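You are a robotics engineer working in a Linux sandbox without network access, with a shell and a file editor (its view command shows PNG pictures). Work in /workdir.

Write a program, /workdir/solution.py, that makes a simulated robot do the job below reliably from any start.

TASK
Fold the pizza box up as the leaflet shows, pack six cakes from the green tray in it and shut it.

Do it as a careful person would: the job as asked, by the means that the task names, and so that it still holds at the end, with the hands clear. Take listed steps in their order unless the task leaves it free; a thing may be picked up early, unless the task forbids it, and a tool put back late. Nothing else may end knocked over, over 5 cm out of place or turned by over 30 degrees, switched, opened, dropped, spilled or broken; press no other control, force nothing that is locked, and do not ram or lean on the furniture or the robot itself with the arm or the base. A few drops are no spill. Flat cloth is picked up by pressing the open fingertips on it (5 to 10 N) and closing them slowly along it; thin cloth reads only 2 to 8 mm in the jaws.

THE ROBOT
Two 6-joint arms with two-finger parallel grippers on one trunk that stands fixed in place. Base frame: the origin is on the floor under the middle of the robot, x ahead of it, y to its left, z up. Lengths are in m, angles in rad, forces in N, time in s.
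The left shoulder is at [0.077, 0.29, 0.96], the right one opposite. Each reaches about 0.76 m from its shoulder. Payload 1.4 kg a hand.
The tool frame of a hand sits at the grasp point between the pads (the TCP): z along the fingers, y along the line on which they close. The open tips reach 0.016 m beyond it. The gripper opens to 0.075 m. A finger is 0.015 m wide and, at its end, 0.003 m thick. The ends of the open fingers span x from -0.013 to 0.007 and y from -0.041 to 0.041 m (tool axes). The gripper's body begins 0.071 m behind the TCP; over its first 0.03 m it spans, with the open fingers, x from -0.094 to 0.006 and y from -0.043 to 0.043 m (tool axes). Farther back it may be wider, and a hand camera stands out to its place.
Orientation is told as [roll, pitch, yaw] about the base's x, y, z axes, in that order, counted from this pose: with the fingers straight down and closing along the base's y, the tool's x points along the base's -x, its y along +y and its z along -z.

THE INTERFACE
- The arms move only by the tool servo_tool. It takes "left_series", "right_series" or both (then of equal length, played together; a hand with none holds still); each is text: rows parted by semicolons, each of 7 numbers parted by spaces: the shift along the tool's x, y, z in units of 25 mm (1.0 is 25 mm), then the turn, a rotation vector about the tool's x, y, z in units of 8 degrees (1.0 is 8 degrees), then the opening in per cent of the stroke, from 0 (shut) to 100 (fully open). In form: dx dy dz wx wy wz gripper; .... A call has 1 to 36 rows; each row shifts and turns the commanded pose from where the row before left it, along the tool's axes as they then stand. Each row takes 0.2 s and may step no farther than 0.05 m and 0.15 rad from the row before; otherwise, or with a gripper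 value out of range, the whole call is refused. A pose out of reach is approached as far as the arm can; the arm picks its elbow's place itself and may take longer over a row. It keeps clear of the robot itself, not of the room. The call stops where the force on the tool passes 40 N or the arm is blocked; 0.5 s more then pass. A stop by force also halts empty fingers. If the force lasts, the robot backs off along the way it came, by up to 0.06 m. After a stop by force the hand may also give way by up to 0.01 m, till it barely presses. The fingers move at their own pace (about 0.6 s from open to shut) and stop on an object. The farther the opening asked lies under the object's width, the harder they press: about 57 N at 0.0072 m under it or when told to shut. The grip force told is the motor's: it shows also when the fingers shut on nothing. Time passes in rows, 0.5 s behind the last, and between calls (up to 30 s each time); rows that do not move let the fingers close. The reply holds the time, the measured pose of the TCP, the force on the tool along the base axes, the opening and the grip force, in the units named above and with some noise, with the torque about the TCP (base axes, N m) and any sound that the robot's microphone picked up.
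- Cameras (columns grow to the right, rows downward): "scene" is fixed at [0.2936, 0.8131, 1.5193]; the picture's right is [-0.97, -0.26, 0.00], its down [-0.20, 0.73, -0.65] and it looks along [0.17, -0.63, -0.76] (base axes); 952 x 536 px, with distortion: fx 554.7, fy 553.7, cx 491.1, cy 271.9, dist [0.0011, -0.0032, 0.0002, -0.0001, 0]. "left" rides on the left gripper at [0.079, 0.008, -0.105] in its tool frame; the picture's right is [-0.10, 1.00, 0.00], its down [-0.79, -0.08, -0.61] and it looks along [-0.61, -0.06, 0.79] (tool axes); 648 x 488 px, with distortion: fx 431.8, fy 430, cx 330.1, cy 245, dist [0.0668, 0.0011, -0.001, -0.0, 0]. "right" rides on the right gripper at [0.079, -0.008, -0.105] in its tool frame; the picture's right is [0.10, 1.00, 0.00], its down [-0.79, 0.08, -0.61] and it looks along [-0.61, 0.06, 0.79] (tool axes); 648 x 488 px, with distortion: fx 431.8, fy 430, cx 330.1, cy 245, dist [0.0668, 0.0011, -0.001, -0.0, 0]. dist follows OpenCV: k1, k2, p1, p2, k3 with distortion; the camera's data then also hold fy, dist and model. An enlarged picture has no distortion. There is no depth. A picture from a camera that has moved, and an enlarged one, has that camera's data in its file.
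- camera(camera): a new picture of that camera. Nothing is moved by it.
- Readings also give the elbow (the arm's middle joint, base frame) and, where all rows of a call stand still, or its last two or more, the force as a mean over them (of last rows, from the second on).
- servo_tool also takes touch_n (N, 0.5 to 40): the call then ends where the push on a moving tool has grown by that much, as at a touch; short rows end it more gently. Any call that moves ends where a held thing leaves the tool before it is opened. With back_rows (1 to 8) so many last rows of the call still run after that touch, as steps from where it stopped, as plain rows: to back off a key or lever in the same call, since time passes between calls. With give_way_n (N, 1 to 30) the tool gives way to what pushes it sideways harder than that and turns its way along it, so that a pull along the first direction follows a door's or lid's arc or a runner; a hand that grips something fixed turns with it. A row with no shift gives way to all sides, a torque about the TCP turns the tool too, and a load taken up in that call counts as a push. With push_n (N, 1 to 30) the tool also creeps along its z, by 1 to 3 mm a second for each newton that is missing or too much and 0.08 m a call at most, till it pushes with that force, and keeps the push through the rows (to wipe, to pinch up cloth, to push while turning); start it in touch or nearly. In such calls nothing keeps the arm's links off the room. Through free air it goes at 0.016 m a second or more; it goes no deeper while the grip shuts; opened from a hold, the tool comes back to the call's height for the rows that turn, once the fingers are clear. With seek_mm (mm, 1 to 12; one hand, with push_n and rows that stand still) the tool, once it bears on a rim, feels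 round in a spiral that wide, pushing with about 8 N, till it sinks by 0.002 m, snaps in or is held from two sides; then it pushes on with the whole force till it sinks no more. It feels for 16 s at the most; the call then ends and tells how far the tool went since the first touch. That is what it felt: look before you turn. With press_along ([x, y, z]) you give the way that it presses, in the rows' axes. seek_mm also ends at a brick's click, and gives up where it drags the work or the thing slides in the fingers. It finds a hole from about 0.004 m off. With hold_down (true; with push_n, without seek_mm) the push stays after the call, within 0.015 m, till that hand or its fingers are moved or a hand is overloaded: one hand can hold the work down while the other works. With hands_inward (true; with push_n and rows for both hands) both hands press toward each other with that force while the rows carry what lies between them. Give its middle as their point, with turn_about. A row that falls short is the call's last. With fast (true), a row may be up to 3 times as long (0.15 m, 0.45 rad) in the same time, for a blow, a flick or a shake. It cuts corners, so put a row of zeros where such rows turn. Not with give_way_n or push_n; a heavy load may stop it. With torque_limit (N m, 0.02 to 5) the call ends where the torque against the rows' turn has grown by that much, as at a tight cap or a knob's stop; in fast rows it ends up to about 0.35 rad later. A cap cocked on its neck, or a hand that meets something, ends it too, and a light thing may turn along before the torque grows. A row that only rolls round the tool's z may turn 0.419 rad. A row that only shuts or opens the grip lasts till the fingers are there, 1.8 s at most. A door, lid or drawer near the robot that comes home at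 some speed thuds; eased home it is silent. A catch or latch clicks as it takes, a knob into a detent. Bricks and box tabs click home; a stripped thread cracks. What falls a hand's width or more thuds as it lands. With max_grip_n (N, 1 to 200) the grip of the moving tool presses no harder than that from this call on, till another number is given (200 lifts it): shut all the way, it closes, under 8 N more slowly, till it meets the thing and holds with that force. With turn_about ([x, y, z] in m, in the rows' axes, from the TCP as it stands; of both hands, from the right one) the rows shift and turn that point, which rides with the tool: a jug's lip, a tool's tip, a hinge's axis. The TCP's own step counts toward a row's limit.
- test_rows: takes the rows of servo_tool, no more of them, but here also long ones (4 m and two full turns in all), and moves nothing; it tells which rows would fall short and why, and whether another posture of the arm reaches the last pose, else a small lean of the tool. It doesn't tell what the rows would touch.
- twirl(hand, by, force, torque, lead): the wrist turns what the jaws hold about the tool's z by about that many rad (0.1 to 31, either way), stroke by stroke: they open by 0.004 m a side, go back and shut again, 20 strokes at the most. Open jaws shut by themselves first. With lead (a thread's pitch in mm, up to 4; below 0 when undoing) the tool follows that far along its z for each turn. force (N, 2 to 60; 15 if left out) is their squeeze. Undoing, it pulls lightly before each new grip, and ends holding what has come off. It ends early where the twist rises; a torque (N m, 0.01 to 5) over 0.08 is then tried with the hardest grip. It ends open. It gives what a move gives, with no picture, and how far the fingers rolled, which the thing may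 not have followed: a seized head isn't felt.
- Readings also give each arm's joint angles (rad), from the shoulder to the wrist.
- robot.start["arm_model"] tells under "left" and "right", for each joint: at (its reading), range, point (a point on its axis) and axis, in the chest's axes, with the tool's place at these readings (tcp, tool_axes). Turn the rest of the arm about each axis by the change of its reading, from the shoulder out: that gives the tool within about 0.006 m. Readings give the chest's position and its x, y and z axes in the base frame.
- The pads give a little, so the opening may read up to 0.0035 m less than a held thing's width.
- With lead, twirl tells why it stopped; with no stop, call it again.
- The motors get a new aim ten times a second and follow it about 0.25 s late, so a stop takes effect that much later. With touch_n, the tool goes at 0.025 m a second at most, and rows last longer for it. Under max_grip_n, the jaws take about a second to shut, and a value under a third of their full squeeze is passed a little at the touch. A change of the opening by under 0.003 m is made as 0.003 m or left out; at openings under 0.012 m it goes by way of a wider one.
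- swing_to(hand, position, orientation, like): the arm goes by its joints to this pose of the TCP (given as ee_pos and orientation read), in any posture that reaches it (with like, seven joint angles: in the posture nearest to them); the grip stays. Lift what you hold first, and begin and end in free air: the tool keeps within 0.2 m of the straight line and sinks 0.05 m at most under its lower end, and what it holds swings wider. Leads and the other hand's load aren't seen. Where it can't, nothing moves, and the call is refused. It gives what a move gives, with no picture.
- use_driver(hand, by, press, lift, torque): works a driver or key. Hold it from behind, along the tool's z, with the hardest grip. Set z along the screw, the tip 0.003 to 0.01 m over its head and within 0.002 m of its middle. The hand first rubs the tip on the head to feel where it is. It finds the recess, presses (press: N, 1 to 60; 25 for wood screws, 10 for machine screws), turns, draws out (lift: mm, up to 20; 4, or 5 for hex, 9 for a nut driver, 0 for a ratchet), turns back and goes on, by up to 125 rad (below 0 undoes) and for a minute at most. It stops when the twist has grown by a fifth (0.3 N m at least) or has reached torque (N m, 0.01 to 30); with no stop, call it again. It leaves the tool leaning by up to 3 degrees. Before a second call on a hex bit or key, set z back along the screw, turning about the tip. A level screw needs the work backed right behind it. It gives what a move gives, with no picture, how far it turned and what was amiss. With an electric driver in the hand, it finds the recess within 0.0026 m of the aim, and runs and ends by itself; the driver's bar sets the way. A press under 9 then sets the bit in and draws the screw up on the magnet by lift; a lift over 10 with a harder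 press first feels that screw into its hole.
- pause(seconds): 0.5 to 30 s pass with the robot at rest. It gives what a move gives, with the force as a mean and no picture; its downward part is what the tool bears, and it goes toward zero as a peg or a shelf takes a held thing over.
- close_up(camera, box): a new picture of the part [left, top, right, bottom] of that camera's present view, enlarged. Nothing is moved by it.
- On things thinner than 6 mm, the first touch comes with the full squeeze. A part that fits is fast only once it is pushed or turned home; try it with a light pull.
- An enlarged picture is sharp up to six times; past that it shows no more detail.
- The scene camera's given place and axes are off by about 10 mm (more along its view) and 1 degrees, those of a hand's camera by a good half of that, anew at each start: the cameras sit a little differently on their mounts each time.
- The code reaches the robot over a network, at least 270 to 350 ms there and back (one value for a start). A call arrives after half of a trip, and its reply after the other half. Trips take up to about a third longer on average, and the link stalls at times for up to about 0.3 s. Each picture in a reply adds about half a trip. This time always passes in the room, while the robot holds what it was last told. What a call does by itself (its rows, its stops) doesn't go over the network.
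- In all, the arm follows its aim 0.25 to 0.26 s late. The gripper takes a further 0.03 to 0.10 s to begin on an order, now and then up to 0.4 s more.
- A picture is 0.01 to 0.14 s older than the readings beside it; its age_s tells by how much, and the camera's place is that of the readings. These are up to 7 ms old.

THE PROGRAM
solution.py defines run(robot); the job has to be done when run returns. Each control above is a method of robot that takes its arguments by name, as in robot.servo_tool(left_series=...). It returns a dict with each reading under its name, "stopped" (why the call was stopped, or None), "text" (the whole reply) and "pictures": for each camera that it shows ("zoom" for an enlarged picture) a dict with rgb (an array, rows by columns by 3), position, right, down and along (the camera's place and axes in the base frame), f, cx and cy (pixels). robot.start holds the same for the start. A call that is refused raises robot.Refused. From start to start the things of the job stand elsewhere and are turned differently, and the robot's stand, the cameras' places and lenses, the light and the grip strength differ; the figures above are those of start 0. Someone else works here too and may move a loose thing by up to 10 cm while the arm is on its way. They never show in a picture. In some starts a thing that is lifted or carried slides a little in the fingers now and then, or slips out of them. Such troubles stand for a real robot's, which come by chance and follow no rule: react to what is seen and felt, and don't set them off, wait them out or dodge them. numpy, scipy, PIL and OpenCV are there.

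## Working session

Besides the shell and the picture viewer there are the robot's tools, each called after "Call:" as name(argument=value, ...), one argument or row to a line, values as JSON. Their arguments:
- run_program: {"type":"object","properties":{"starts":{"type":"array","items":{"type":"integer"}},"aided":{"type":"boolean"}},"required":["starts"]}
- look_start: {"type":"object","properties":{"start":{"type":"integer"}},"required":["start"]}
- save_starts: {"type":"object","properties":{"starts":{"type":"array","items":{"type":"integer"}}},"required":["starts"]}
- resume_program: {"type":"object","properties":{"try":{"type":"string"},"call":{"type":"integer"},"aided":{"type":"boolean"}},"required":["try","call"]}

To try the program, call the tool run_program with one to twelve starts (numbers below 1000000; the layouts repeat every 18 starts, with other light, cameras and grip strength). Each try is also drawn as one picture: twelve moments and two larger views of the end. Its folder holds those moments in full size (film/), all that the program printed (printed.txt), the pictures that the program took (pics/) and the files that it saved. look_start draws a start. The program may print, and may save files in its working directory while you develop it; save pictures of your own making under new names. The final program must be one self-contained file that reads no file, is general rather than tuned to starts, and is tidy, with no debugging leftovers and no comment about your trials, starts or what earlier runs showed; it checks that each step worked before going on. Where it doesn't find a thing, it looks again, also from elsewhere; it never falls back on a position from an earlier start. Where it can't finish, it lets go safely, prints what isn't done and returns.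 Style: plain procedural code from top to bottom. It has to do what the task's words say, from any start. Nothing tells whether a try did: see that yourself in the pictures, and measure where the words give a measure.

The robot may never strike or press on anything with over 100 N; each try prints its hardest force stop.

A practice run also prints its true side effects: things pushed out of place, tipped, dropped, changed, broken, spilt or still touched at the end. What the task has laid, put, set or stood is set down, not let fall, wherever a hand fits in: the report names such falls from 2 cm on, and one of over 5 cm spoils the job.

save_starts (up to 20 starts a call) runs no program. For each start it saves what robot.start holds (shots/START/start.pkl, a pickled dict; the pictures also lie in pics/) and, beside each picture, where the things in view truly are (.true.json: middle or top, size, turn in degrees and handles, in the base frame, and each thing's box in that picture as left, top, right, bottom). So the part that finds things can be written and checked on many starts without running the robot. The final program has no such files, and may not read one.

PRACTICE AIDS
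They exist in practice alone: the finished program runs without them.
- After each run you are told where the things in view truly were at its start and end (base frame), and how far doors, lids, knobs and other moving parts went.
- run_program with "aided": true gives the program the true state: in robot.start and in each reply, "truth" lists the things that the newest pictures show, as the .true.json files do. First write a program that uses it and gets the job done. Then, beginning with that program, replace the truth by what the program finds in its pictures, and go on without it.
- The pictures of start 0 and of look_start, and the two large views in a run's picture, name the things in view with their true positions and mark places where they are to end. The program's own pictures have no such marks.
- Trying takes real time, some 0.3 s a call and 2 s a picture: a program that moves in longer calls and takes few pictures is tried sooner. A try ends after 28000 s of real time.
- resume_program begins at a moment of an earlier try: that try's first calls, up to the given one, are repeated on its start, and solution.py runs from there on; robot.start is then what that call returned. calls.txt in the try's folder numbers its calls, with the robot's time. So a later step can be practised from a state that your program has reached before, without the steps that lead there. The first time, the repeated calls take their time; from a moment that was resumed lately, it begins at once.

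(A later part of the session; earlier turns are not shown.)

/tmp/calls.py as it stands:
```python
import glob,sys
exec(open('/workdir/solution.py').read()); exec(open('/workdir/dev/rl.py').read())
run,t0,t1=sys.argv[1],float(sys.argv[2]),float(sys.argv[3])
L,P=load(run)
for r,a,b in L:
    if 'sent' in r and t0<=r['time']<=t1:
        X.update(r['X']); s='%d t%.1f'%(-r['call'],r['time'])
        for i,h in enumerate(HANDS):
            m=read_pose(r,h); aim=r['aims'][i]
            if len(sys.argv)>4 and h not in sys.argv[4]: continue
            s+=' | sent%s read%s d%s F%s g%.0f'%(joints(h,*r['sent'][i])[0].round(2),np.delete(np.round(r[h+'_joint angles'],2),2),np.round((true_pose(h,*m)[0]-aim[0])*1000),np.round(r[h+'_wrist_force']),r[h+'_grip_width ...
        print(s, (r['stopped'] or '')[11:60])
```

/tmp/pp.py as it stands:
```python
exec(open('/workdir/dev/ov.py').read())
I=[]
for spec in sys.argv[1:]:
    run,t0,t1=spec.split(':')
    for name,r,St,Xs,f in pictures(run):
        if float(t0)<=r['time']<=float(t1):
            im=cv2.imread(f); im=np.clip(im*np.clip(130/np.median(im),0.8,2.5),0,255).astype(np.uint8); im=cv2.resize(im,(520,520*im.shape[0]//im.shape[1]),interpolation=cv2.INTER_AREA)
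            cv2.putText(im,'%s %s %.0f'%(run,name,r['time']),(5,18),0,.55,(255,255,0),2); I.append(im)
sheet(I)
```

```bash
cd /workdir && for d in runs/082_* runs/079_*; do echo "$d $(sed -n '/=== rolling over the front wall try 0/,/^roll/p' $d/dbg.txt | grep '^plan\|SHIFT' | cut -c1-110 | tr '\n' ' ') $(grep -c 'AGAIN rolling' $d/dbg.txt) $(grep -B12 -m1 '=== rolling' $d/dbg.txt | grep seen | tail -1 | cut -c1-24)"; done; cat dev/scan.py | cut -c1-200
```

```text
runs/082_start36 plan 0.46 right [0.0, 1.0, 36.0] room37/51 m0.31 | hold [-50  40] lean33 m0.87 apart58 card13 F-18  0   seen [389. 175.  -5.] 
runs/082_start40 plan 0.47 right [-0.03, 1.0, 24.0] room22/43 m0.32 | hold [-50  40] lean33 m0.83 apart60 card13 F-18  0   seen [386. 156.  -5.] 
runs/082_start41 plan 0.48 right [-0.045, 1.0, 18.0] room25/51 m0.30 | hold [-50  40] lean33 m0.88 apart67 card13 F-18  0   seen [388. 155.  -6.] 
runs/082_start42 plan 0.47 right [-0.015, 1.0, 24.0] room21/52 m0.31 | hold [-50  40] lean33 m0.90 apart55 card13 F-18  0   seen [385. 157.  -6.] 
runs/082_start43 plan 0.46 right [0.0, 1.0, 36.0] room25/98 m0.42 | hold [ 0 40] lean33 m0.99 apart48 card13 F-18  0   seen [387. 160.  -6.] 
runs/082_start44 plan 0.44 right [0.0, 1.0, 48.0] room24/132 m0.27 | hold [ 0 40] lean30 m0.86 apart63 card15 F-18  0   seen [385. 206.  -5.] 
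runs/082_start47 plan 0.46 right [0.0, 1.0, 36.0] room30/50 m0.31 | hold [-50  40] lean33 m0.88 apart62 card13 F-18  0   seen [389. 177.  -6.] 
runs/082_start48 plan 0.48 right [-0.045, 1.0, 18.0] room26/48 m0.30 | hold [-50  40] lean33 m0.86 apart68 card13 F-18  0   seen [389. 153.  -6.] 
runs/082_start49 plan 0.47 right [-0.015, 1.0, 24.0] room33/56 m0.28 | hold [-50  40] lean33 m0.90 apart55 card13 F-18  0   seen [388. 160.  -6.] 
runs/082_start51 plan 0.34 right [0.0, 1.0, 48.0] room13/137 m0.13 | hold [ 0 40] lean30 m0.71 apart56 card15 F-18  3   seen [394. 231.  -6.] 
runs/082_start52 plan 0.47 right [-0.015, 1.0, 24.0] room34/53 m0.28 | hold [-50  40] lean33 m0.87 apart57 card13 F-18  0   seen [385. 161.  -6.] 
runs/082_start53 plan 0.48 right [-0.03, 1.0, 18.0] room26/35 m0.32 | hold [-50  40] lean33 m0.79 apart55 card13 F-18  0   seen [370. 159.   4.] 
runs/079_start19 plan 0.47 right [-0.015, 1.0, 24.0] room39/58 m0.28 | hold [-50  40] lean33 m0.91 apart68 card13 F-18  0   seen [391. 156.  -6.] 
runs/079_start20 plan 0.47 right [-0.015, 1.0, 24.0] room38/55 m0.29 | hold [-50  40] lean33 m0.90 apart68 card13 F-18  0   seen [388. 157.  -5.] 
runs/079_start21 plan 0.47 right [-0.03, 1.0, 24.0] room21/48 m0.31 | hold [-50  40] lean33 m0.86 apart54 card13 F-18  0   seen [387. 159.  -5.] 
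runs/079_start22 plan 0.47 right [-0.03, 1.0, 24.0] room21/45 m0.32 | hold [-50  40] lean33 m0.84 apart58 card13 F-18  0   seen [387. 154.  -6.] 
runs/079_start23 plan 0.47 right [0.0, 1.0, 30.0] room38/48 m0.32 | hold [-50  40] lean33 m0.86 apart69 card13 F-18  3   seen [386. 162.  -6.] 
runs/079_start25 plan 0.47 right [-0.015, 1.0, 24.0] room41/104 m0.32 | hold [50 40] lean40 m0.93 apart53 card13 F-18  0   seen [391. 157.   2.] 
runs/079_start27 plan 0.47 right [-0.03, 1.0, 24.0] room22/48 m0.30 | hold [-50  40] lean33 m0.86 apart59 card13 F-18  0   seen [386. 158.  -5.] 
runs/079_start28 plan 0.47 right [-0.015, 1.0, 30.0] room26/47 m0.31 | hold [-50  40] lean33 m0.84 apart49 card13 F-18  0   seen [388. 161.  -5.] 
runs/079_start29 plan 0.46 right [-0.015, 1.0, 30.0] room24/52 m0.28 | hold [-50  40] lean33 m0.89 apart60 card13 F-18  3   seen [390. 176.  -5.] 
runs/079_start32 plan 0.47 right [-0.015, 1.0, 24.0] room41/51 m0.30 | hold [-50  40] lean33 m0.87 apart75 card13 F-18  0   seen [390. 158.  -5.] 
runs/079_start33 plan 0.34 right [0.0, 1.0, 48.0] room14/136 m0.12 | hold [ 0 40] lean30 m0.71 apart57 card15 F-18  3   seen [394. 233.  -5.] 
runs/079_start35 plan 0.48 right [-0.03, 1.0, 18.0] room32/36 m0.32 | hold [ 0 40] lean31 m0.61 apart76 card13 F-18  0   seen [375. 157.   5.] 
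"""python3 dev/scan.py LAYOUT 'xs' 'ys' 'yaws' steps: merit of each step's plan by box place, with the place's own room"""
import sys,itertools,io,contextlib; sys.path.insert(0,'/workdir/dev')
import numpy as np, mock
from multiprocessing import Pool
class Done(Exception): pass
k=int(sys.argv[1]); G,r=mock.world(k); S,X=G['S'],G['X']
with contextlib.redirect_stdout(io.StringIO()):
    G['begin'](r); G['get_bearings']()
S['tray']=np.array(S['mock cakes'])
def plan_info(hand,how,aim,poses,merit): raise Done(merit,hand[0]+' h%.2f F%.0f'%(G['margin'](G['other'](hand),aim),aim[3][2]),G['margin'](hand,*poses),[x for x in how if isinstance(x,(int,float))] if
G['plan_info']=plan_info; G['better_place']=lambda *a:None
N,F='near','far'
ST={'bn':({},lambda:G['break_side'](N)),'bf':({},lambda:G['break_side'](F)),'sn':({'near side':9,'far side':9},lambda:G['fold_side'](N)),'sf':({'near side':87,'far side':9},lambda:G['fold_side'](F))}
A={'near side':92,'far side':92,**{a+b:-42 for a in ('near ','far ') for b in ('front ear','back ear')}}
ST['en']=(dict(A),lambda:G['fold_ear'](N,'front')); A['near front ear']=82; ST['ef']=(dict(A),lambda:G['fold_ear'](F,'front')); A['far front ear']=82
ST['tb']=(dict(A),G['break_front']); A['front wall']=8; ST['rf']=(dict(A),G['raise_front']); A['front wall']=44; ST['ro']=(dict(A),G['roll_front'])
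def be(u): G['fold_ear'](F if u>0 else N,'back')
A.update({n:90 for n in ('front wall','wall top','inner wall')}); ST['se']=(dict(A,**{'front wall':90}),lambda:G['seat_tabs']('right',-0.015,1,30)); ST['kn']=(dict(A),lambda:be(-1)); A['near back ear'
def one(p):
    out=[]
    for s in sys.argv[5].split(','):
        for n in G['NAMES'][1:]: G['believe'](n,ST[s][0].get(n,0))
        X['box']=np.array([p[0],p[1],np.radians(p[2])])
        if not out:
            room=G['box_room']()[:2].min()
            if room<float(sys.argv[6] if len(sys.argv)>6 else .005): return
        try: ST[s][1]()
        except Done as d: m,h,mg,how=d.args; out.append('%s %5.2f %s m%.2f %s'%(s,m,h,mg,how[:3]))
        except G['Trouble']: out.append('%s  none     '%s)
    return '%.2f %.2f %3d room%s | '%(*p,np.round(G['box_room']()*1000))+' | '.join(out)
with Pool(2) as P:
    for l in P.imap(one,list(itertools.product(*[eval('['+a+']') for a in sys.argv[2:5]]))):
        if l: print(l,flush=True)
```

```bash
cd /workdir && python3 /tmp/calls.py 082_start53 1045 1095 left | cut -c1-200; python3 /tmp/pp.py 082_start53:1060:1095; sed -n '1,/=== folding the near back ear/p' runs/082_start53/dbg.txt | grep "^plan\|SHIFT\|===\|bearings" | cut -c1-150
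```

```text
339 t1064.3 | sent[-0.09 -0.12  2.53  0.82  0.23 -1.94] read[ 0.11 -0.11  2.54  0.8   1.83  1.94] d[-2.  3. -9.] F[ 0. -0.  0.] g35 
340 t1069.4 | sent[-0.09 -0.12  2.53  0.82  0.23 -1.94] read[ 0.11 -0.11  2.54  0.8   1.83  1.94] d[-2.  4. -9.] F[-1. -0.  1.] g35 
343 t1072.2 | sent[-0.09 -0.12  2.53  0.82  0.24 -1.94] read[ 0.11 -0.11  2.54  0.8   1.83  1.94] d[-3.  4. -9.] F[-1. -1.  1.] g35 
344 t1074.7 | sent[-0.09 -0.12  2.53  0.82  0.24 -1.94] read[ 0.11 -0.11  2.54  0.8   1.83  1.94] d[-3.  4. -9.] F[-0. -0.  1.] g35 
345 t1076.3 | sent[-0.06 -0.04  2.61  0.66  0.24 -1.9 ] read[ 0.07 -0.04  2.6   0.65  1.83  1.9 ] d[ 1.  4. -3.] F[-1. -1.  5.] g35 
346 t1078.2 | sent[-0.05  0.05  2.67  0.51  0.24 -1.89] read[ 0.06 -0.02  2.62  0.56  1.8   1.87] d[15. -5. 20.] F[-7. -2. 37.] g35 
347 t1080.1 | sent[ 0.    0.1   2.59  0.5   0.24 -1.84] read[0.01 0.04 2.55 0.53 1.77 1.81] d[ 23. -11.  22.] F[-5. -2. 30.] g0 
348 t1088.3 | sent[-0.27  0.18  2.48  0.29 -0.06  0.43] read[ 0.27  0.13  2.44  0.38  1.57 -0.43] d[-3.  8. 22.] F[-5.  2. 28.] g0 
349 t1090.6 | sent[-0.33  0.16  2.51  0.33 -0.13  0.82] read[ 0.32  0.11  2.47  0.4   1.54 -0.81] d[ 7. 12. 23.] F[-3.  2. 30.] g0 
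bearings box [348. 174.  -9.] edge 0.136 gauge [ 0. -2.  0.]
=== bring [390. 172.  14.] 0.167 -> 0.036 try 0 t=86 call 39 real 75 cpu 13
plan 0.85 left [0.0] room73/28 m0.44 | hold [ -40 -110] lean0 m0.41 apart177 card21 F-18
=== folding the near side try 0 t=130 call 57 real 124 cpu 19
plan 0.41 left [-0.015, -1.0, 0.0, -1.0] room16/24 m0.20 | hold [-119  -60] lean28 m1.13 apart97 card21 F-18
=== folding the far side try 0 t=189 call 78 real 176 cpu 25
plan 0.37 right [-0.045, -1.0, -36.0, -1.0] room15/25 m0.92 | hold [119 -10] lean0 m0.42 apart55 card21 F-16
=== folding the near side try 0 t=244 call 97 real 223 cpu 29
plan 0.38 right [-0.045, -1.0, -24.0] room13/36 m0.71 | hold [ 55 -10] lean33 m0.99 apart61 card13 F-18
=== folding the far side try 0 t=331 call 118 real 289 cpu 37
plan 0.31 left [0.015, -1.0, -12.0] room13/24 m0.44 | hold [-55 -60] lean42 m1.12 apart82 card10 F-15
=== bring [405. 240.   8.] 0.162 -> 0.061 try 0 t=418 call 138 real 359 cpu 44
plan 0.85 left [0.0] room40/104 m0.48 | hold [ -40 -110] lean0 m0.36 apart148 card21 F-18
=== folding the near front ear try 0 t=473 call 159 real 406 cpu 49
plan 0.39 left ['near front ear', 0.0, 140.0, 84.0] room40/71 m0.37 | hold [  30 -170] lean40 m0.31 apart75 card13 F-14
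=== folding the far front ear try 0 t=546 call 184 real 465 cpu 55
SHIFT -0.04 [406. 234.   9.] [396. 264.   4.]
plan 0.84 left [0.0] room57/69 m0.75 | hold [ -40 -110] lean15 m0.38 apart258 card19 F-16
plan 0.34 left ['far front ear', 30.0, 140.0, 84.0] room8/41 m0.05 | hold [ -70 -170] lean21 m0.66 apart75 card15 F-18
=== folding the front wall try 0 t=684 call 227 real 615 cpu 86
plan 0.38 left ['near', 0.055, -1.0, -30.0] room64/106 m0.28 | hold [  0 -99] lean31 m0.27 apart89 card13 F-12
=== folding the front wall try 0 t=734 call 245 real 660 cpu 91
plan 0.37 right [-0.02, 1.0, 42.0] room41/43 m0.15 | hold [-40  25] lean33 m0.86 apart58 card13 F-18
=== bring [374. 155.   2.] 0.091 -> 0.038 try 0 t=791 call 265 real 706 cpu 98
=== rolling over the front wall try 0 t=832 call 280 real 735 cpu 101
plan 0.48 right [-0.03, 1.0, 18.0] room26/35 m0.32 | hold [-50  40] lean33 m0.79 apart55 card13 F-18
plan 0.21 right [-0.015, 42.0] room20/24 m0.96 | hold [ 56 -79] lean36 m0.20 apart68 card16 F-21
=== folding the near back ear try 0 t=965 call 323 real 846 cpu 114
```

```bash
cd /workdir && ls runs/082_start53/film; cat /tmp/pp.py; python3 /tmp/pp.py 082_start53:1040:1095
```

```text
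00_0s.png
01_60s.png
02_113s.png
03_189s.png
04_313s.png
05_546s.png
06_758s.png
07_1000s.png
08_1248s.png
09_1547s.png
10_1908s.png
11_2334s.png
exec(open('/workdir/dev/ov.py').read())
I=[]
for spec in sys.argv[1:]:
    run,t0,t1=spec.split(':')
    for name,r,St,Xs,f in pictures(run):
        if float(t0)<=r['time']<=float(t1):
            im=cv2.imread(f); im=np.clip(im*np.clip(130/np.median(im),0.8,2.5),0,255).astype(np.uint8); im=cv2.resize(im,(520,520*im.shape[0]//im.shape[1]),interpolation=cv2.INTER_AREA)
            cv2.putText(im,'%s %s %.0f'%(run,name,r['time']),(5,18),0,.55,(255,255,0),2); I.append(im)
sheet(I)
```

View /tmp/a.png

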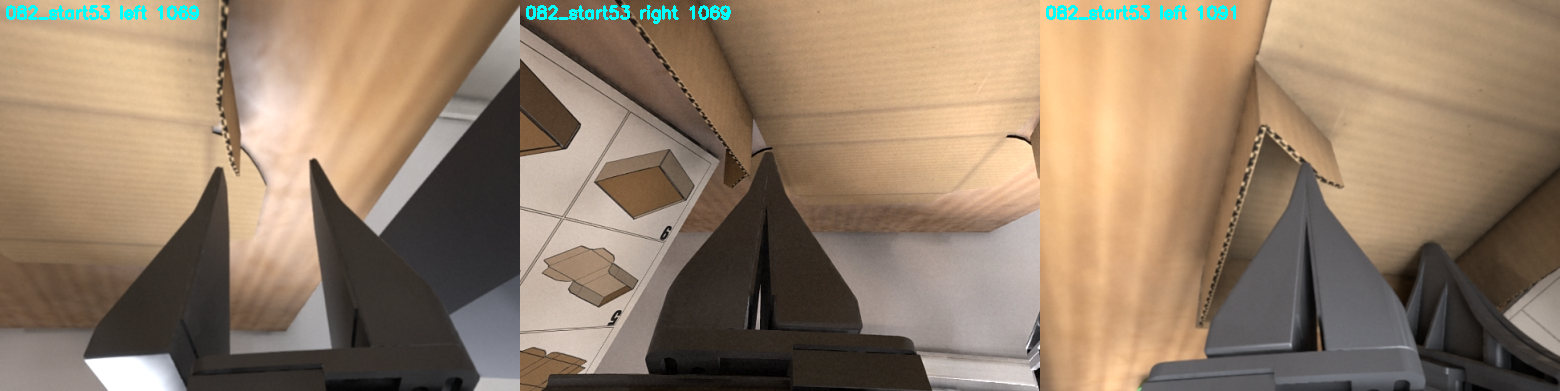

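View /workdir/runs/082_start53/film.png

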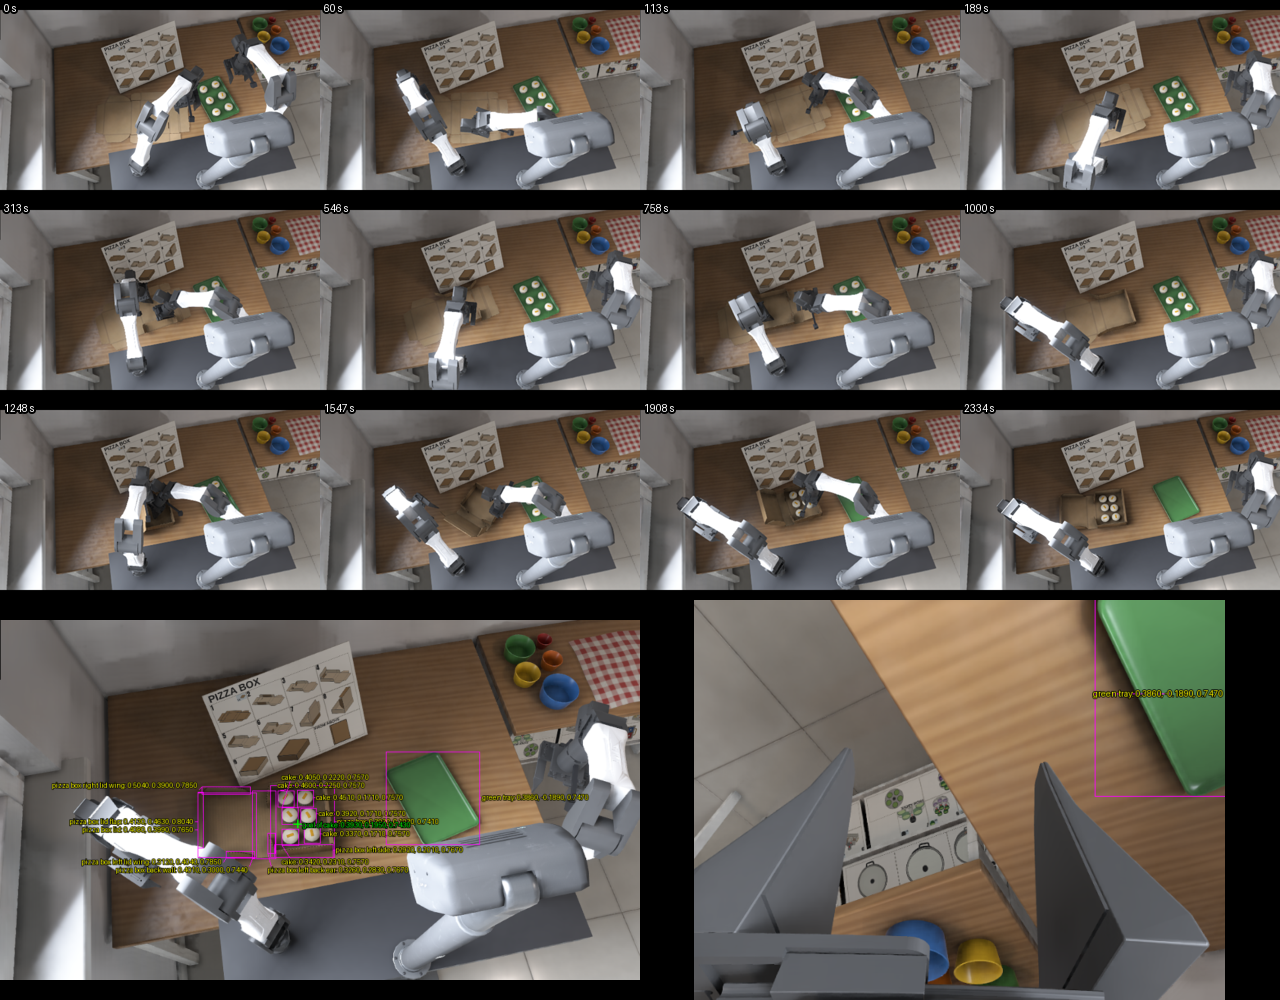

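```bash
cd /workdir && for d in runs/082_* runs/079_*; do echo "$d $(sed -n '/=== rolling over the front wall try 0/,/=== folding the far back ear/p' $d/dbg.txt | grep 'seen\|^grip' | sed 's/.*err \[[^]]*\]//; s/grip t=[0-9]*/grip/; s/box [^ ]* //; s/ r\[.*F\[/ F[/; s/[NF]FE [0-9/]*//g; s/[IW][WT] [0-9/]*//g;s/[FN]S [0-9/]*//g' | tr -s ' ' | tr '\n' ';' | cut -c1-210)"; done; sed -n '/^def locate/,/^def /p;/^def fit/,/^def /p' dev/see.py dev/see2.py
```

```text
runs/082_start36  FW 88/90 FBE -16/-10 NBE -42/-42;grip NBE=-8 | [-112 115 24] d[-3 2 -2] F[-2 -1 0] g2; FBE -16/-10 NBE 95/94;
runs/082_start40  FW 89/90 FBE -31/-29 NBE -11/-11;grip | [-109 117 24] d[-1 4 -3] F[-1 0 1] g2; NBE 95/94;
runs/082_start41  FW 88/90 FBE -39/-37 NBE -13/-13;grip NBE=-1 | [-103 114 27] d[-1 0 1] F[-2 0 0] g2; NBE 95/93;
runs/082_start42  FW 88/90 FBE -39/-37 NBE -11/-11;grip | [-109 115 24] d[-1 1 -2] F[ 1 -1 0] g2; NBE 94/92;
runs/082_start43  FW 87/90 FBE -41/-39 NBE -14/-14;grip | [-111 117 25] d[-1 4 -1] F[0 0 2] g2; NBE 95/93;
runs/082_start44  FW 87/90 FBE -12/-10 NBE -32/-32; ;grip NBE=-0 NS=91 | [-107 115 26] d[-4 1 0] F[-2 -1 0] g2; NBE 94/94;
runs/082_start47  FW 88/90 FBE -33/-32 NBE -10/-11;grip | [-107 115 25] d[ 0 1 -2] F[ 0 -1 2] g2; NBE 95/93;
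runs/082_start48  FW 87/90 FBE -12/-10 NBE -43/-42; ;grip NBE=-10 NS=91 | [-110 114 25] d[-1 1 -1] F[-3 -1 -1] g2; NBE 95/94;
runs/082_start49  FW 89/90 FBE -31/-30 NBE -12/-13;grip | [-110 117 25] d[-1 3 -1] F[1 0 3] g2; NBE 94/93;
runs/082_start51  FW 23/20 FBE -14/-12 NBE -8/-11; FW 16/16 FBE -14/-12 NBE -6/-11; FW 17/21 ; FW 26/24 FBE -14/-12 NBE -11/-11; ; FW 50/39 FBE -13/-12 NBE 0/-11;
runs/082_start52  FW 89/90 FBE -10/-10 NBE -42/-42;grip NBE=-9 | [-112 115 26] d[-3 2 0] F[-2 0 0] g2; NBE 94/94;
runs/082_start53  FW 88/90 FBE -42/-37 NBE -45/-12; FBE -42/-37 NBE -45/-12;grip NBE=52 NS=92 | [-88 101 48] d[ 22 -12 22] F[-5 -2 30] g0; FBE -42/-37 NBE 80/76;
runs/079_start19  FW 88/90 FBE -32/-27 NBE -12/-11;grip | [-111 119 24] d[-2 5 -2] F[0 0 0] g2; FBE -32/-27 NBE 95/94;
runs/079_start20  FW 87/90 FBE -41/-41 NBE -13/-13; ;grip NBE=-14 | [-113 114 25] d[-3 1 -1] F[ 1 -1 2] g2; NBE 94/92;
runs/079_start21  FW 89/90 FBE -15/-36 NBE -12/-14;grip NBE=-11 | [-110 115 25] d[-1 2 -1] F[1 0 2] g2; FBE -15/-36 NBE 93/94;
runs/079_start22  FW 88/90 FBE -22/-21 NBE -11/-11;grip | [-109 116 25] d[ 0 2 -1] F[ 1 -1 1] g2; NBE 95/94;
runs/079_start23  FW 81/90 FBE -34/-29 NBE -14/-12; FW 82/90 FBE -30/-29 NBE -12/-12; FW 88/90 FBE -30/-29 NBE -12/-12; FW 86/89 FBE -30/-29 NBE -12/-12;
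runs/079_start25  FW 89/90 FBE -39/-38 NBE -14/-14;grip NBE=-1 | [-104 115 25] d[-1 1 -1] F[-3 1 0] g2; NBE 96/93;
runs/079_start27  FW 89/90 FBE -38/-40 NBE -15/-14;grip | [-111 116 25] d[-1 3 -1] F[1 0 2] g2; NBE 93/94;
runs/079_start28  FW 87/90 FBE -18/-17 NBE -10/-10;grip | [-106 115 26] d[1 2 0] F[0 0 2] g2; NBE 96/94;
runs/079_start29  FW 81/90 FBE -30/-30 NBE -11/-11; FW 87/90 FBE -30/-29 NBE -11/-11; FW 87/90 FBE -29/-29 NBE -11/-11; FW 81/90 FBE -30/-29 NBE -11/-12;
runs/079_start32  FW 88/90 FBE -36/-37 NBE -12/-13;grip NBE=2 NS=92 L=-0 | [-102 117 25] d[-1 3 -1] F[-3 0 0] g2; NBE 95/94;
runs/079_start33  FW 27/19 -3/33 FBE -18/-15 NBE -13/-14; FW 34/19 FBE -18/-15 NBE -20/-14; FW 21/19 FBE -18/-15 NBE -12/-14; FW 14/19 ; ; FW 36/34 FBE -19/-15 NBE -14/-14;
runs/079_start35  FW 88/90 FBE -41/-40 NBE -15/-15; ;grip NBE=-2 | [-105 115 26] d[-2 1 0] F[-3 0 0] g2; NBE 98/93;
def fit(views, hinges, doubt, reaches):
    """Adjusts the box's place, these hinges and, a little, the arms that took the views."""
    priors = {'box': (X['box'], doubt), **{view['name']: (S['calibrated', view['name']], NUDGE) for view in views}, **{name: (X[name], 10.0) for name in hinges}}
    for reach in reaches:
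        solve([match(view, reach) for view in views], priors, max(1.2, reach / 3), weight=0.2)


def locate(views, hinges, guesses):
def locate(views, hinges, guesses):
    """Finds the box by its known panels, near where it was or else farther off. Then measures these hinges one by one, keeping the
    likeliest few shapes, starting from each guess at further hinges. True if the box was found."""
    before, unknown, fits = dict(X), [*hinges, *guesses[0]], []
    known = without(views, unknown)
    for search, view in itertools.product([(0.024, 0.12, 0.004), (0.06, 0.25, 0.005), (0.14, 0.7, 0.007)], known):
        X.update(before)
        search_box(view, *search)
        fit(known, [], BOX_DOUBT, (16, 10, 6, 3))
        fits.append((*agreement(known), dict(X)))
        odds, count, state = max(fits, key=lambda option: option[0])
        if odds > count * (0.9 - 0.1 * len(fits)):
            break
    note('locate', hinges, np.round([odds / max(count, 1) for odds, count, _ in fits], 2))  #D
    S['fits'] = [odds / max(count, 1) for odds, count, _ in fits]  #D
    shapes = [{**state, **{name: np.array([angle], float) for name, angle in guess.items()}} for guess in guesses]
    for i, name in enumerate(hinges):
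        options = [option for state in shapes for option in likely_angles(without(views, hinges[i + 1:]), name, state)]
        shapes = [state for _, state in sorted(options, key=lambda option: -option[0])[:3]]
    fits = []
    for state in shapes:
        X.update(state)
        fit(views, unknown, BOX_DOUBT, (6, 4, 3))
        fits.append((*agreement(views), dict(X)))
    odds, count, state = max(fits, key=lambda option: option[0])
    S['fits'].append(odds / max(count, 1))  #D
    X.update(state if odds > 0.15 * count else before)
    return odds > 0.15 * count


CELL = 0.002
GRID = np.stack(np.meshgrid(np.arange(0.1, 0.9, CELL), np.arange(-0.6, 0.75, CELL), [TABLE]), -1)[:, :, 0]


def from_above(view, height):
```

```bash
cd /workdir && grep -B7 -A2 "TROUBLE\|AGAIN" runs/082_start44/dbg.txt | grep -v "^locate\|^  look\|^--" | cut -c1-170 | head -100
```

```text
  seen [397. 289.  19.] err [ 0.4 -0.2  0.5] FS 6/7
=== folding the near side try 0 t=246 call 97 real 216 cpu 28
plan 0.38 right [-0.045, -1.0, -42.0] room56/186 m0.16 | hold [ 55 -10] lean21 m0.33 apart67 card14 F-18
table [64 -1] F[0 8] t=273 box 398,290,19/0 NS=12 FS=7 BW=0
edge [48  0] F[9 3] t=276 
half [37 25] F[9 0] t=279 box 399,290,19/0 NS=43
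TROUBLE the finger jammed on the edge
  >> left hand out of reach, approached as far as the arm can: row 19 (row 19: the arm would meet the robot's body; short by 0.004 m and 0.0 rad)
  >> left hand out of reach, approached as far as the arm can: row 1 (row 1: the arm would meet the robot's body; short by 0.021 m and 0.052 rad)
  >> left hand out of reach, approached as far as the arm can: row 1 (row 1: the arm would meet the robot's body; short by 0.044 m and 0.087 rad)
  seen [402. 287.  26.] err [-1.1 -0.1 -0.2] NS 18/18 NFE 3/0 NBE -1/-0
=== folding the near side try 1 t=301 call 118 real 260 cpu 35
AGAIN folding the near side
plan 0.31 right [-0.045, -1.0, -42.0] room73/195 m0.03 | hold [ 55 -60] lean30 m0.53 apart50 card15 F-18
plan 0.38 left ['far', 0.055, 1.0, 0.0] room188/85 m0.19 | hold [  0 -99] lean31 m0.29 apart73 card14 F-10
grip t=698 box 402,303,3/0 FFE=55 | [102  52  28] d[ 0 -3 -4] r[0 0 0] F[-1 -1  0] g2
tipped t=702 box 401,283,4/36 FW=10 WT=24 FS=86 IW=2 BW=-2 | [104   6 125] d[ 2  3 12] r[-2 -1  0] F[3 5 3] g4
  seen [397. 304.   4.] err [-2.7 -0.2  0.3] FW 4/-0 WT 0/9 FFE 93/55
=== folding the front wall try 1 t=725 call 248 real 633 cpu 69
AGAIN folding the front wall
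plan 0.38 left ['far', 0.055, 1.0, 0.0] room191/85 m0.19 | hold [  0 -99] lean31 m0.29 apart73 card12 F-10
grip t=749 box 402,305,4/0 FW=-0 WT=9 FS=90 BW=0 | [101  50  30] d[-1 -5 -2] r[-1  0  0] F[-1  0  3] g2
tipped t=753 box 401,286,5/36 FW=14 WT=22 FS=84 FFE=57 | [105   3 123] d[ 3  0 11] r[-2  0  0] F[2 5 2] g4
  seen [398. 305.   5.] err [-2.2 -0.6  0.8] FW 4/-0 WT 0/9 FFE 93/55
=== folding the front wall try 2 t=776 call 266 real 677 cpu 74
AGAIN folding the front wall
plan 0.37 left ['far', 0.055, 1.0, 15.0] room207/62 m0.34 | hold [  0 -99] lean31 m0.17 apart73 card17 F-11
grasped 2.1 [-19 135] F[0 2] t=1364 L=96 BW=4
lid t=1369 box 401,176,-2/0 BW=71 L=41 FBE=88 | [-46  46 176] d[-1 -5  0] r[1 1 0] F[-1  3 -4] g2 | [-25  19  -5] d[-5 -2 -8] r[-1  1  0] F[ 0 -5 23] g0
  seen [400. 177.  -1.] err [ 1.2  0.3 -0.4] IW 88/95 BW 24/25 L 55/54
=== folding the near wing try 0 t=1402 call 468 real 1293 cpu 167
taken ('near side', -0.02, -1, -40) t=1447 box 401,178,-1/0 BW=25 L=54 | [-103  -11   64] d[-2  9 36] r[ 8 -1  1] F[0 0 1] g0
TROUBLE the wall is not in the fingers
  seen [400. 178.  -1.] err [ 1.1  0.7 -0.3] IW 88/95 BW 25/25 L 55/54 NW -0/1
=== folding the near wing try 1 t=1466 call 482 real 1454 cpu 198
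AGAIN folding the near wing
taken ('near side', -0.02, -1, -30) t=1510 box 399,179,-1/0  | [-103  -20   25] d[-2  0 -2] r[0 0 0] F[0 0 3] g2
  cakes 2 of 6 [(0, -1), (1, -1)] in [(-49, 42), (-4, 39)]
  seen [416. 178.   6.] err [ 2.8  0.1 -0. ] IW 88/95 FW 85/91
  cakes 3 of 6 [(1, -2), (1, -2), (0, -2)] in [(-48, 33), (-3, 30), (53, 32)]
  cakes 2 of 6 [(0, -5), (-7, -13)] in [(45, 22)]
  cakes 3 of 6 [(1, -3), (-1, -3), (1, -5)] in []
=== packing the cakes try 1 t=1942 call 629 real 2025 cpu 302
AGAIN packing the cakes
cake 0.561 left [458. 204.] 6 0 -15
  cakes 1 of 6 [(0, -2)] in [(52, 32)]
=== packing the cakes try 0 t=1994 call 652 real 2063 cpu 305
cake 0.601 right [ 365. -116.] 30 0 15
  cakes 1 of 6 [(-3, -4)] in []
cake t=2006 box 423,181,6/0  | [ -84 -288   11] d[-1  0 -1] r[0 0 0] F[ 0 -1  3] g39
set t=2019  | [  1 -25  11] d[ 1 -1  0] r[-1  0  0] F[-2 -2  3] g38
  cakes 5 of 6 [(1, -4), (0, -4), (2, -4), (1, -5), (0, -4)] in [(6, -25), (57, -27), (-41, 32), (3, 29), (60, 34)]
=== packing the cakes try 1 t=2023 call 664 real 2084 cpu 306
AGAIN packing the cakes
cake 0.566 left [372. 205.] 0 0 -15
  cakes 4 of 6 [(1, -1), (0, -2), (0, -2), (1, -2)] in [(6, -22), (57, -25), (-42, 35), (3, 32)]
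  seen [422. 181.   7.] err [ 2.5  1.4 -0.4] IW 88/95 L 38/44 FW 85/91
  cakes 5 of 6 [(1, -2), (0, -2), (1, -2), (1, -2), (0, -2)] in [(-2, -25), (50, -28), (-60, 32), (-3, 29), (54, 32)]
  cakes 3 of 6 [(-5, -11), (-6, -12), (-7, -13)] in [(-8, -34), (42, -37), (46, 23)]
  cakes 3 of 6 [(-4, -11), (-6, -11), (-6, -12)] in [(-8, -33), (43, -36), (46, 23)]
  cakes 2 of 6 [(-1, -3), (-8, -12)] in [(-70, 22)]
=== packing the cakes try 2 t=2091 call 691 real 2124 cpu 309
AGAIN packing the cakes
cake 0.56 left [350. 195.] 6 0 -15
  cakes 3 of 6 [(0, -1), (0, -1), (0, -2)] in [(-2, -24), (49, -28), (-61, 32)]
cake t=2104 NBE=86 | [-65  34  11] d[-2  1 -1] r[0 0 0] F[0 0 1] g40
set t=2110  | [-58  35  11] d[ 0  0 -1] r[0 0 0] F[0 0 4] g39
  cakes 4 of 6 [(2, -1), (1, -1), (1, -2), (1, -1)] in [(0, -24), (51, -28), (-53, 34), (-3, 30)]
=== packing the cakes try 3 t=2114 call 702 real 2140 cpu 310
AGAIN packing the cakes
cake 0.564 left [466. 210.] 0 -30 -15
  cakes 4 of 6 [(0, 1), (0, 0), (0, 0), (0, 0)] in [(-2, -23), (50, -26), (-4, 32), (54, 35)]
set t=2159  | [-57 -26  11] d[-1 -1  0] r[0 0 0] F[3 2 5] g39
  cakes 5 of 6 [(1, -1), (-1, -1), (0, -2), (-1, -1), (-1, -1)] in [(-53, -25), (0, -22), (-52, 35), (-2, 33), (57, 33)]
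  seen [424. 183.   8.] err [ 1.6 -0.1 -0.4] IW 88/95 L 38/44 NBE 94/86 FW 85/91
  cakes 6 of 6 [(2, -2), (1, -2), (1, -2), (1, -3), (1, -3), (0, -2)] in [(-55, -26), (-1, -24), (51, -27), (-52, 34), (-3, 30), (57, 30)]
  cakes 3 of 6 [(-5, -12), (-5, -12), (-6, -13)] in [(-8, -33), (43, -37), (49, 19)]
=== packing the cakes try 1 t=2191 call 735 real 2191 cpu 313
AGAIN packing the cakes
cake 0.563 left [470. 208.] 0 -30 -15
  cakes 5 of 6 [(2, -1), (1, -1), (2, 0), (1, -1), (1, -1)] in [(-54, -25), (0, -23), (51, -26), (-2, 31), (58, 31)]
cake t=2207 box 425,184,8/0  | [56 32 25] d[ 1 -1 12] r[0 0 0] F[-1 -1  8] g0
TROUBLE no cake is in the fingers
  seen [423. 184.   7.] err [ 0.6  0.9 -0.8] IW 88/95 BW 25/25 L 45/44 NBE 94/86 FW 85/91
```

```bash
cd /workdir && for s in 41 40 43; do echo "## $s"; grep -B4 -A5 "TROUBLE.*cake" runs/082_start$s/dbg.txt | grep -v "^locate\|^  look\|^--\|AGAIN" | cut -c1-150; done; echo; grep -B9 "AGAIN" runs/082_start48/dbg.txt | cut -c1-170; cat dev/see2.py | sed -n '/^def cakes_in/,/^def /p'; sed -n '/^def likely_angles/,/^def /p' dev/see.py
```

```text
## 41
=== packing the cakes try 0 t=1469 call 472 real 1674 cpu 208
cake 0.607 right [ 439. -163.] 24 0 0
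  cakes 3 of 6 [(-3, -4), (-1, -4), (-1, -4)] in []
cake t=1484  | [  21 -283    9] d[-1 -1 -3] r[-1  1  0] F[0 0 0] g0
TROUBLE no cake is in the fingers
=== packing the cakes try 1 t=1490 call 480 real 1692 cpu 210
cake 0.607 right [ 438. -164.] 24 0 0
  cakes 3 of 6 [(-2, -4), (-4, -4), (-5, -5)] in []
TROUBLE the cake is not where it was
=== packing the cakes try 2 t=1500 call 485 real 1700 cpu 212
cake 0.603 right [ 516. -241.] 24 0 0
  cakes 3 of 6 [(-7, -5), (-6, -7), (-8, -9)] in []
cake t=1510  | [  91 -365    8] d[-3  0 -4] r[0 0 0] F[-2  1  2] g42
## 40
=== packing the cakes try 0 t=1576 call 518 real 1772 cpu 216
cake 0.607 right [476. -78.] 30 0 -15
  cakes 2 of 6 [(2, -2), (2, -3)] in []
cake t=1590  | [  39 -207    8] d[-2  0 -4] r[0 0 0] F[ 1 -1  1] g0
TROUBLE no cake is in the fingers
=== packing the cakes try 1 t=1596 call 526 real 1787 cpu 218
cake 0.604 right [ 517. -145.] 30 0 -15
  cakes 3 of 6 [(1, -4), (-2, -4), (0, -6)] in []
cake t=1606  | [  74 -280   11] d[ 0  0 -1] r[0 0 0] F[0 0 1] g42
## 43
  seen [419. 112.   5.] err [ 4.4 -0.  -0.6] WT 90/84 FW 84/92
=== packing the cakes try 0 t=1501 call 486 real 1622 cpu 204
cake 0.603 right [400. -62.] 36 0 -15
  cakes 3 of 6 [(-1, -1), (1, -1), (0, 0)] in []
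TROUBLE the cake is not where it was
=== packing the cakes try 1 t=1516 call 491 real 1633 cpu 207
cake 0.603 right [373. -73.] 36 0 -15
  cakes 3 of 6 [(2, -1), (2, -1), (2, 1)] in []
cake t=1526 LF=53 | [ -61 -178    9] d[-2  0 -3] r[0 0 0] F[0 0 1] g42
  cakes 1 of 6 [(-1, -3)] in [(51, 30)]
=== packing the cakes try 0 t=1541 call 503 real 1654 cpu 209
cake 0.605 right [ 344. -119.] 30 0 -15
  cakes 3 of 6 [(4, -2), (3, -3), (3, -1)] in []
TROUBLE the cake is not where it was
  seen [418. 113.   6.] err [ 3.3  0.9 -0.4] WT 90/84 FW 84/92
  cakes 1 of 6 [(1, -1)] in [(55, 31)]
  cakes 5 of 6 [(1, -5), (3, -4), (1, -5), (2, -4), (3, -5)] in []
=== packing the cakes try 1 t=1582 call 518 real 1688 cpu 214

  >> left hand out of reach, approached as far as the arm can: row 2 (row 2: joint 4 at its end (1 is at the shoulder); short by 0.004 m and 0.087 rad)
peak t=559 box 414,217,-11/0 FFE=101 FS=92 FW=-1 | [ 78 -78  33] d[  1 -32   3] r[ 1 -4 35] F[ 2 -4  4] g2 | [ -67 -167    3] d[4 1 0] r[ 0 -1  0] F[-2 -3 22] g0
  >> left hand out of reach, approached as far as the arm can: row 1 (row 1: joint 4 at its end (1 is at the shoulder); short by 0.008 m and 0.157 rad)
  >> left hand out of reach, approached as far as the arm can: row 2 (row 2: joint 4 at its end (1 is at the shoulder); short by 0.007 m and 0.0 rad)
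  >> left hand out of reach, approached as far as the arm can: row 1 (row 1: joint 4 at its end (1 is at the shoulder); short by 0.017 m and 0.0 rad)
  >> left hand out of reach, approached as far as the arm can: row 2 (row 2: joint 4 at its end (1 is at the shoulder); short by 0.028 m and 0.052 rad)
locate ('far side', 'far front ear') [0.89]
  seen [394. 240.  -4.] err [-0.4 -2.1  1.8] FS 88/92 FFE 63/60
=== folding the far front ear try 1 t=606 call 203 real 543 cpu 61
AGAIN folding the far front ear
def cakes_in(view):
    """Where cakes stand: each has an orange bar in the middle of a pale disc."""
    logs, free = from_above(view, 0.031)
    orange = logs[..., 0] - logs[..., 2]
    pale = ring_mean(orange, 6.5, 9)
    spread = np.sqrt(np.maximum(ring_mean(orange ** 2, 6.5, 9) - pale ** 2, 0))
    score = (ring_mean(orange, 0, 2) - pale - 2 * spread) * (ring_mean(free, 0, 7) > 0.95) * (S['clear'] > 0.015) * (GRID[..., 1] > -0.48)
    cakes = []
    for i, j in np.argwhere((score > 0.3) & (score == cv2.dilate(score, np.ones((15, 15))))):
        patch = np.s_[max(i - 7, 0):i + 8, max(j - 7, 0):j + 8]
        bar = orange[patch] > (orange[i, j] + pale[i, j]) / 2
        cakes.append(GRID[patch][bar].mean(0) + UP * 0.0035)
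    return cakes


def table_map(view):
def likely_angles(views, name, state):
    """The estimates with this hinge at each angle where the pictures agree better than just beside it, and how well."""
    X.update(state)
    outline = PANELS[name][1]
    span = np.ptp(np.vstack([PANELS[other][1] for other in views[0]['panels'] if name in lineage(other)]) @ cross(UP, unit(outline[1] - outline[0])))
    options = []
    for angle in np.arange(-45 if name.endswith('ear') else 0, 112, np.degrees(0.004 / max(span, 0.04))):
        believe(name, angle)
        options.append((agreement(views, 3)[0], dict(X)))
    return [option for i, option in enumerate(options) if option[0] >= max(odds for odds, _ in options[max(i - 1, 0):i + 2])]


def fit(views, hinges, doubt, reaches):
```

```bash
cd /workdir && sed -n '/^def without/,/^def search/p;/^def agreement/,/^def /p;/^def view_of/,/^def /p;/^def support/,/^def /p' dev/see.py | head -90; cat dev/ov.py | head -20; cat dev/rl.py
```

```text
def view_of(name, picture, reply):
    """A picture with what is needed to place its camera, the logarithms of its colours, and where it is free of the robot."""
    view = dict(picture, name=name, panels=NAMES, axes=np.array([picture['right'], picture['down'], picture['along']], float).T)
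    view['logs'] = np.log(cv2.GaussianBlur(np.asarray(picture['rgb'], np.float32), (0, 0), 1.0) + 5)
    view['open'] = np.zeros(view['logs'].shape[:2], np.float32)
    view['open'][4:410 if name in HANDS else -4, 4:-4] = 1
    if name in HANDS:
        view['tool'] = read_pose(reply, name)
    eye, axes = lens(view)
    for hand in HANDS:
        tip, R = true_pose(hand, *read_pose(reply, hand))
        for sign in (-1, 1):
            blot(view, tip + ((FINGER + [0, reply[hand + '_grip_width'] / 2, 0]) * [1, sign, 1]) @ R.T)
        for *centre, radius in spheres(hand, (tip, R, reply[hand + '_grip_width']))[10:] if hand != name else []:
            if unit(centre - eye) @ axes[:, 2] > 0.55:
                blot(view, centre + CUBE * radius)
    return view


def lens(view):
def support(*views):
    """What part of the rim points in view lie on edges of the pictures; toward a half where there are few."""
    pairs = [match(view, 3) for view in views]
    return ((abs(misfit(pairs)) < 2).sum() + 10) / (sum(pair[-1] for pair in pairs) + 20)


def edge_field(view, blur):
def agreement(views, slack=1.5):
    return sum(evidence(view, slack) for view in views)


def without(views, hinges):
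def without(views, hinges):
    """The views, leaving out the panels that turn with these hinges."""
    return [dict(view, panels=[name for name in NAMES if set(lineage(name)).isdisjoint(hinges)]) for view in views]


def likely_angles(views, name, state):
    """The estimates with this hinge at each angle where the pictures agree better than just beside it, and how well."""
    X.update(state)
    outline = PANELS[name][1]
    span = np.ptp(np.vstack([PANELS[other][1] for other in views[0]['panels'] if name in lineage(other)]) @ cross(UP, unit(outline[1] - outline[0])))
    options = []
    for angle in np.arange(-45 if name.endswith('ear') else 0, 112, np.degrees(0.004 / max(span, 0.04))):
        believe(name, angle)
        options.append((agreement(views, 3)[0], dict(X)))
    return [option for i, option in enumerate(options) if option[0] >= max(odds for odds, _ in options[max(i - 1, 0):i + 2])]


def fit(views, hinges, doubt, reaches):
    """Adjusts the box's place, these hinges and, a little, the arms that took the views."""
    priors = {'box': (X['box'], doubt), **{view['name']: (S['calibrated', view['name']], NUDGE) for view in views}, **{name: (X[name], 10.0) for name in hinges}}
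    for reach in reaches:
        solve([match(view, reach) for view in views], priors, max(1.2, reach / 3), weight=0.2)


def locate(views, hinges, guesses):
    """Finds the box by its known panels, near where it was or else farther off. Then measures these hinges one by one, keeping the
    likeliest few shapes, starting from each guess at further hinges. True if the box was found."""
    before, unknown, fits = dict(X), [*hinges, *guesses[0]], []
    known = without(views, unknown)
    for search, view in itertools.product([(0.024, 0.12, 0.004), (0.06, 0.25, 0.005), (0.14, 0.7, 0.007)], known):
        X.update(before)
        search_box(view, *search)
        fit(known, [], BOX_DOUBT, (16, 10, 6, 3))
        fits.append((*agreement(known), dict(X)))
        odds, count, state = max(fits, key=lambda option: option[0])
        if odds > count * (0.9 - 0.1 * len(fits)):
            break
    note('locate', hinges, np.round([odds / max(count, 1) for odds, count, _ in fits], 2))  #D
    S['fits'] = [odds / max(count, 1) for odds, count, _ in fits]  #D
    shapes = [{**state, **{name: np.array([angle], float) for name, angle in guess.items()}} for guess in guesses]
    for i, name in enumerate(hinges):
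        options = [option for state in shapes for option in likely_angles(without(views, hinges[i + 1:]), name, state)]
        shapes = [state for _, state in sorted(options, key=lambda option: -option[0])[:3]]
    fits = []
    for state in shapes:
        X.update(state)
        fit(views, unknown, BOX_DOUBT, (6, 4, 3))
        fits.append((*agreement(views), dict(X)))
    odds, count, state = max(fits, key=lambda option: option[0])
    S['fits'].append(odds / max(count, 1))  #D
    X.update(state if odds > 0.15 * count else before)
    return odds > 0.15 * count
"""offline helpers: pictures of a run with the logged state"""
import sys,pickle,glob,json
exec(open('/workdir/solution.py').read())
def pictures(run):
    run=sorted(glob.glob('/workdir/runs/%s*'%run))[0]; D=pickle.load(open(run+'/log.pkl','rb'))
    F=[f for f in sorted(glob.glob(run+'/pics/*.png'),key=lambda f:int(f.split('/')[-1].split('_')[0])) if not f.split('/')[-1].startswith('000')]
    F=F[-len(D['PICS']):]; out=[]
    for f,(name,r,St,Xs) in zip(F,D['PICS']):
        c={k:np.array(v) if isinstance(v,list) else v for k,v in json.load(open(f.replace('.png','.json'))).items()}; c['rgb']=cv2.imread(f)[:,:,::-1].copy()
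        out.append((name,dict(r,pictures={name:c}),St,Xs,f))
    return out
def overlay(view,label='',W=500,fit=True):
    im=np.ascontiguousarray(view['rgb'][:,:,::-1]).copy(); im=np.clip(im*np.clip(130/np.median(im),0.8,2.5),0,255).astype(np.uint8); im[view['open']==0]=im[view['open']==0]*0.75
    _,_,px,n,fl=visible_rim(view)
    s=contrast(colour_steps(view,px,n,np.arange(-2,2.1,1)),fl).max(1)*4 if len(px) else []
    for p,k in zip(px,s):
        if abs(p).max()<3000: cv2.circle(im,(int(p[0]*8),int(p[1]*8)),12,(0,255,0) if k>0.28 else (0,0,255),-1,cv2.LINE_AA,3)
    im=cv2.resize(im,(W,W*im.shape[0]//im.shape[1]),interpolation=cv2.INTER_AREA); cv2.putText(im,label,(5,18),0,.55,(255,255,0),2); return im
def sheet(I,cols=3):
    H=max(i.shape[0] for i in I); I=[cv2.copyMakeBorder(i,0,H-i.shape[0],0,0,0) for i in I]
"""exec after solution.py: load(run) -> LOG, PICS; at(run, text) restores the state of that stage"""
import pickle,numpy as np
def load(run):
    D=pickle.load(open(f'/workdir/runs/{run}/log.pkl','rb')); S['clear']=D['clear'].astype(np.float32); return D['LOG'],D['PICS']
def restore(entry):
    St,Xs=copy.deepcopy(entry[-2:]); S.update(St); X.update(Xs)
```

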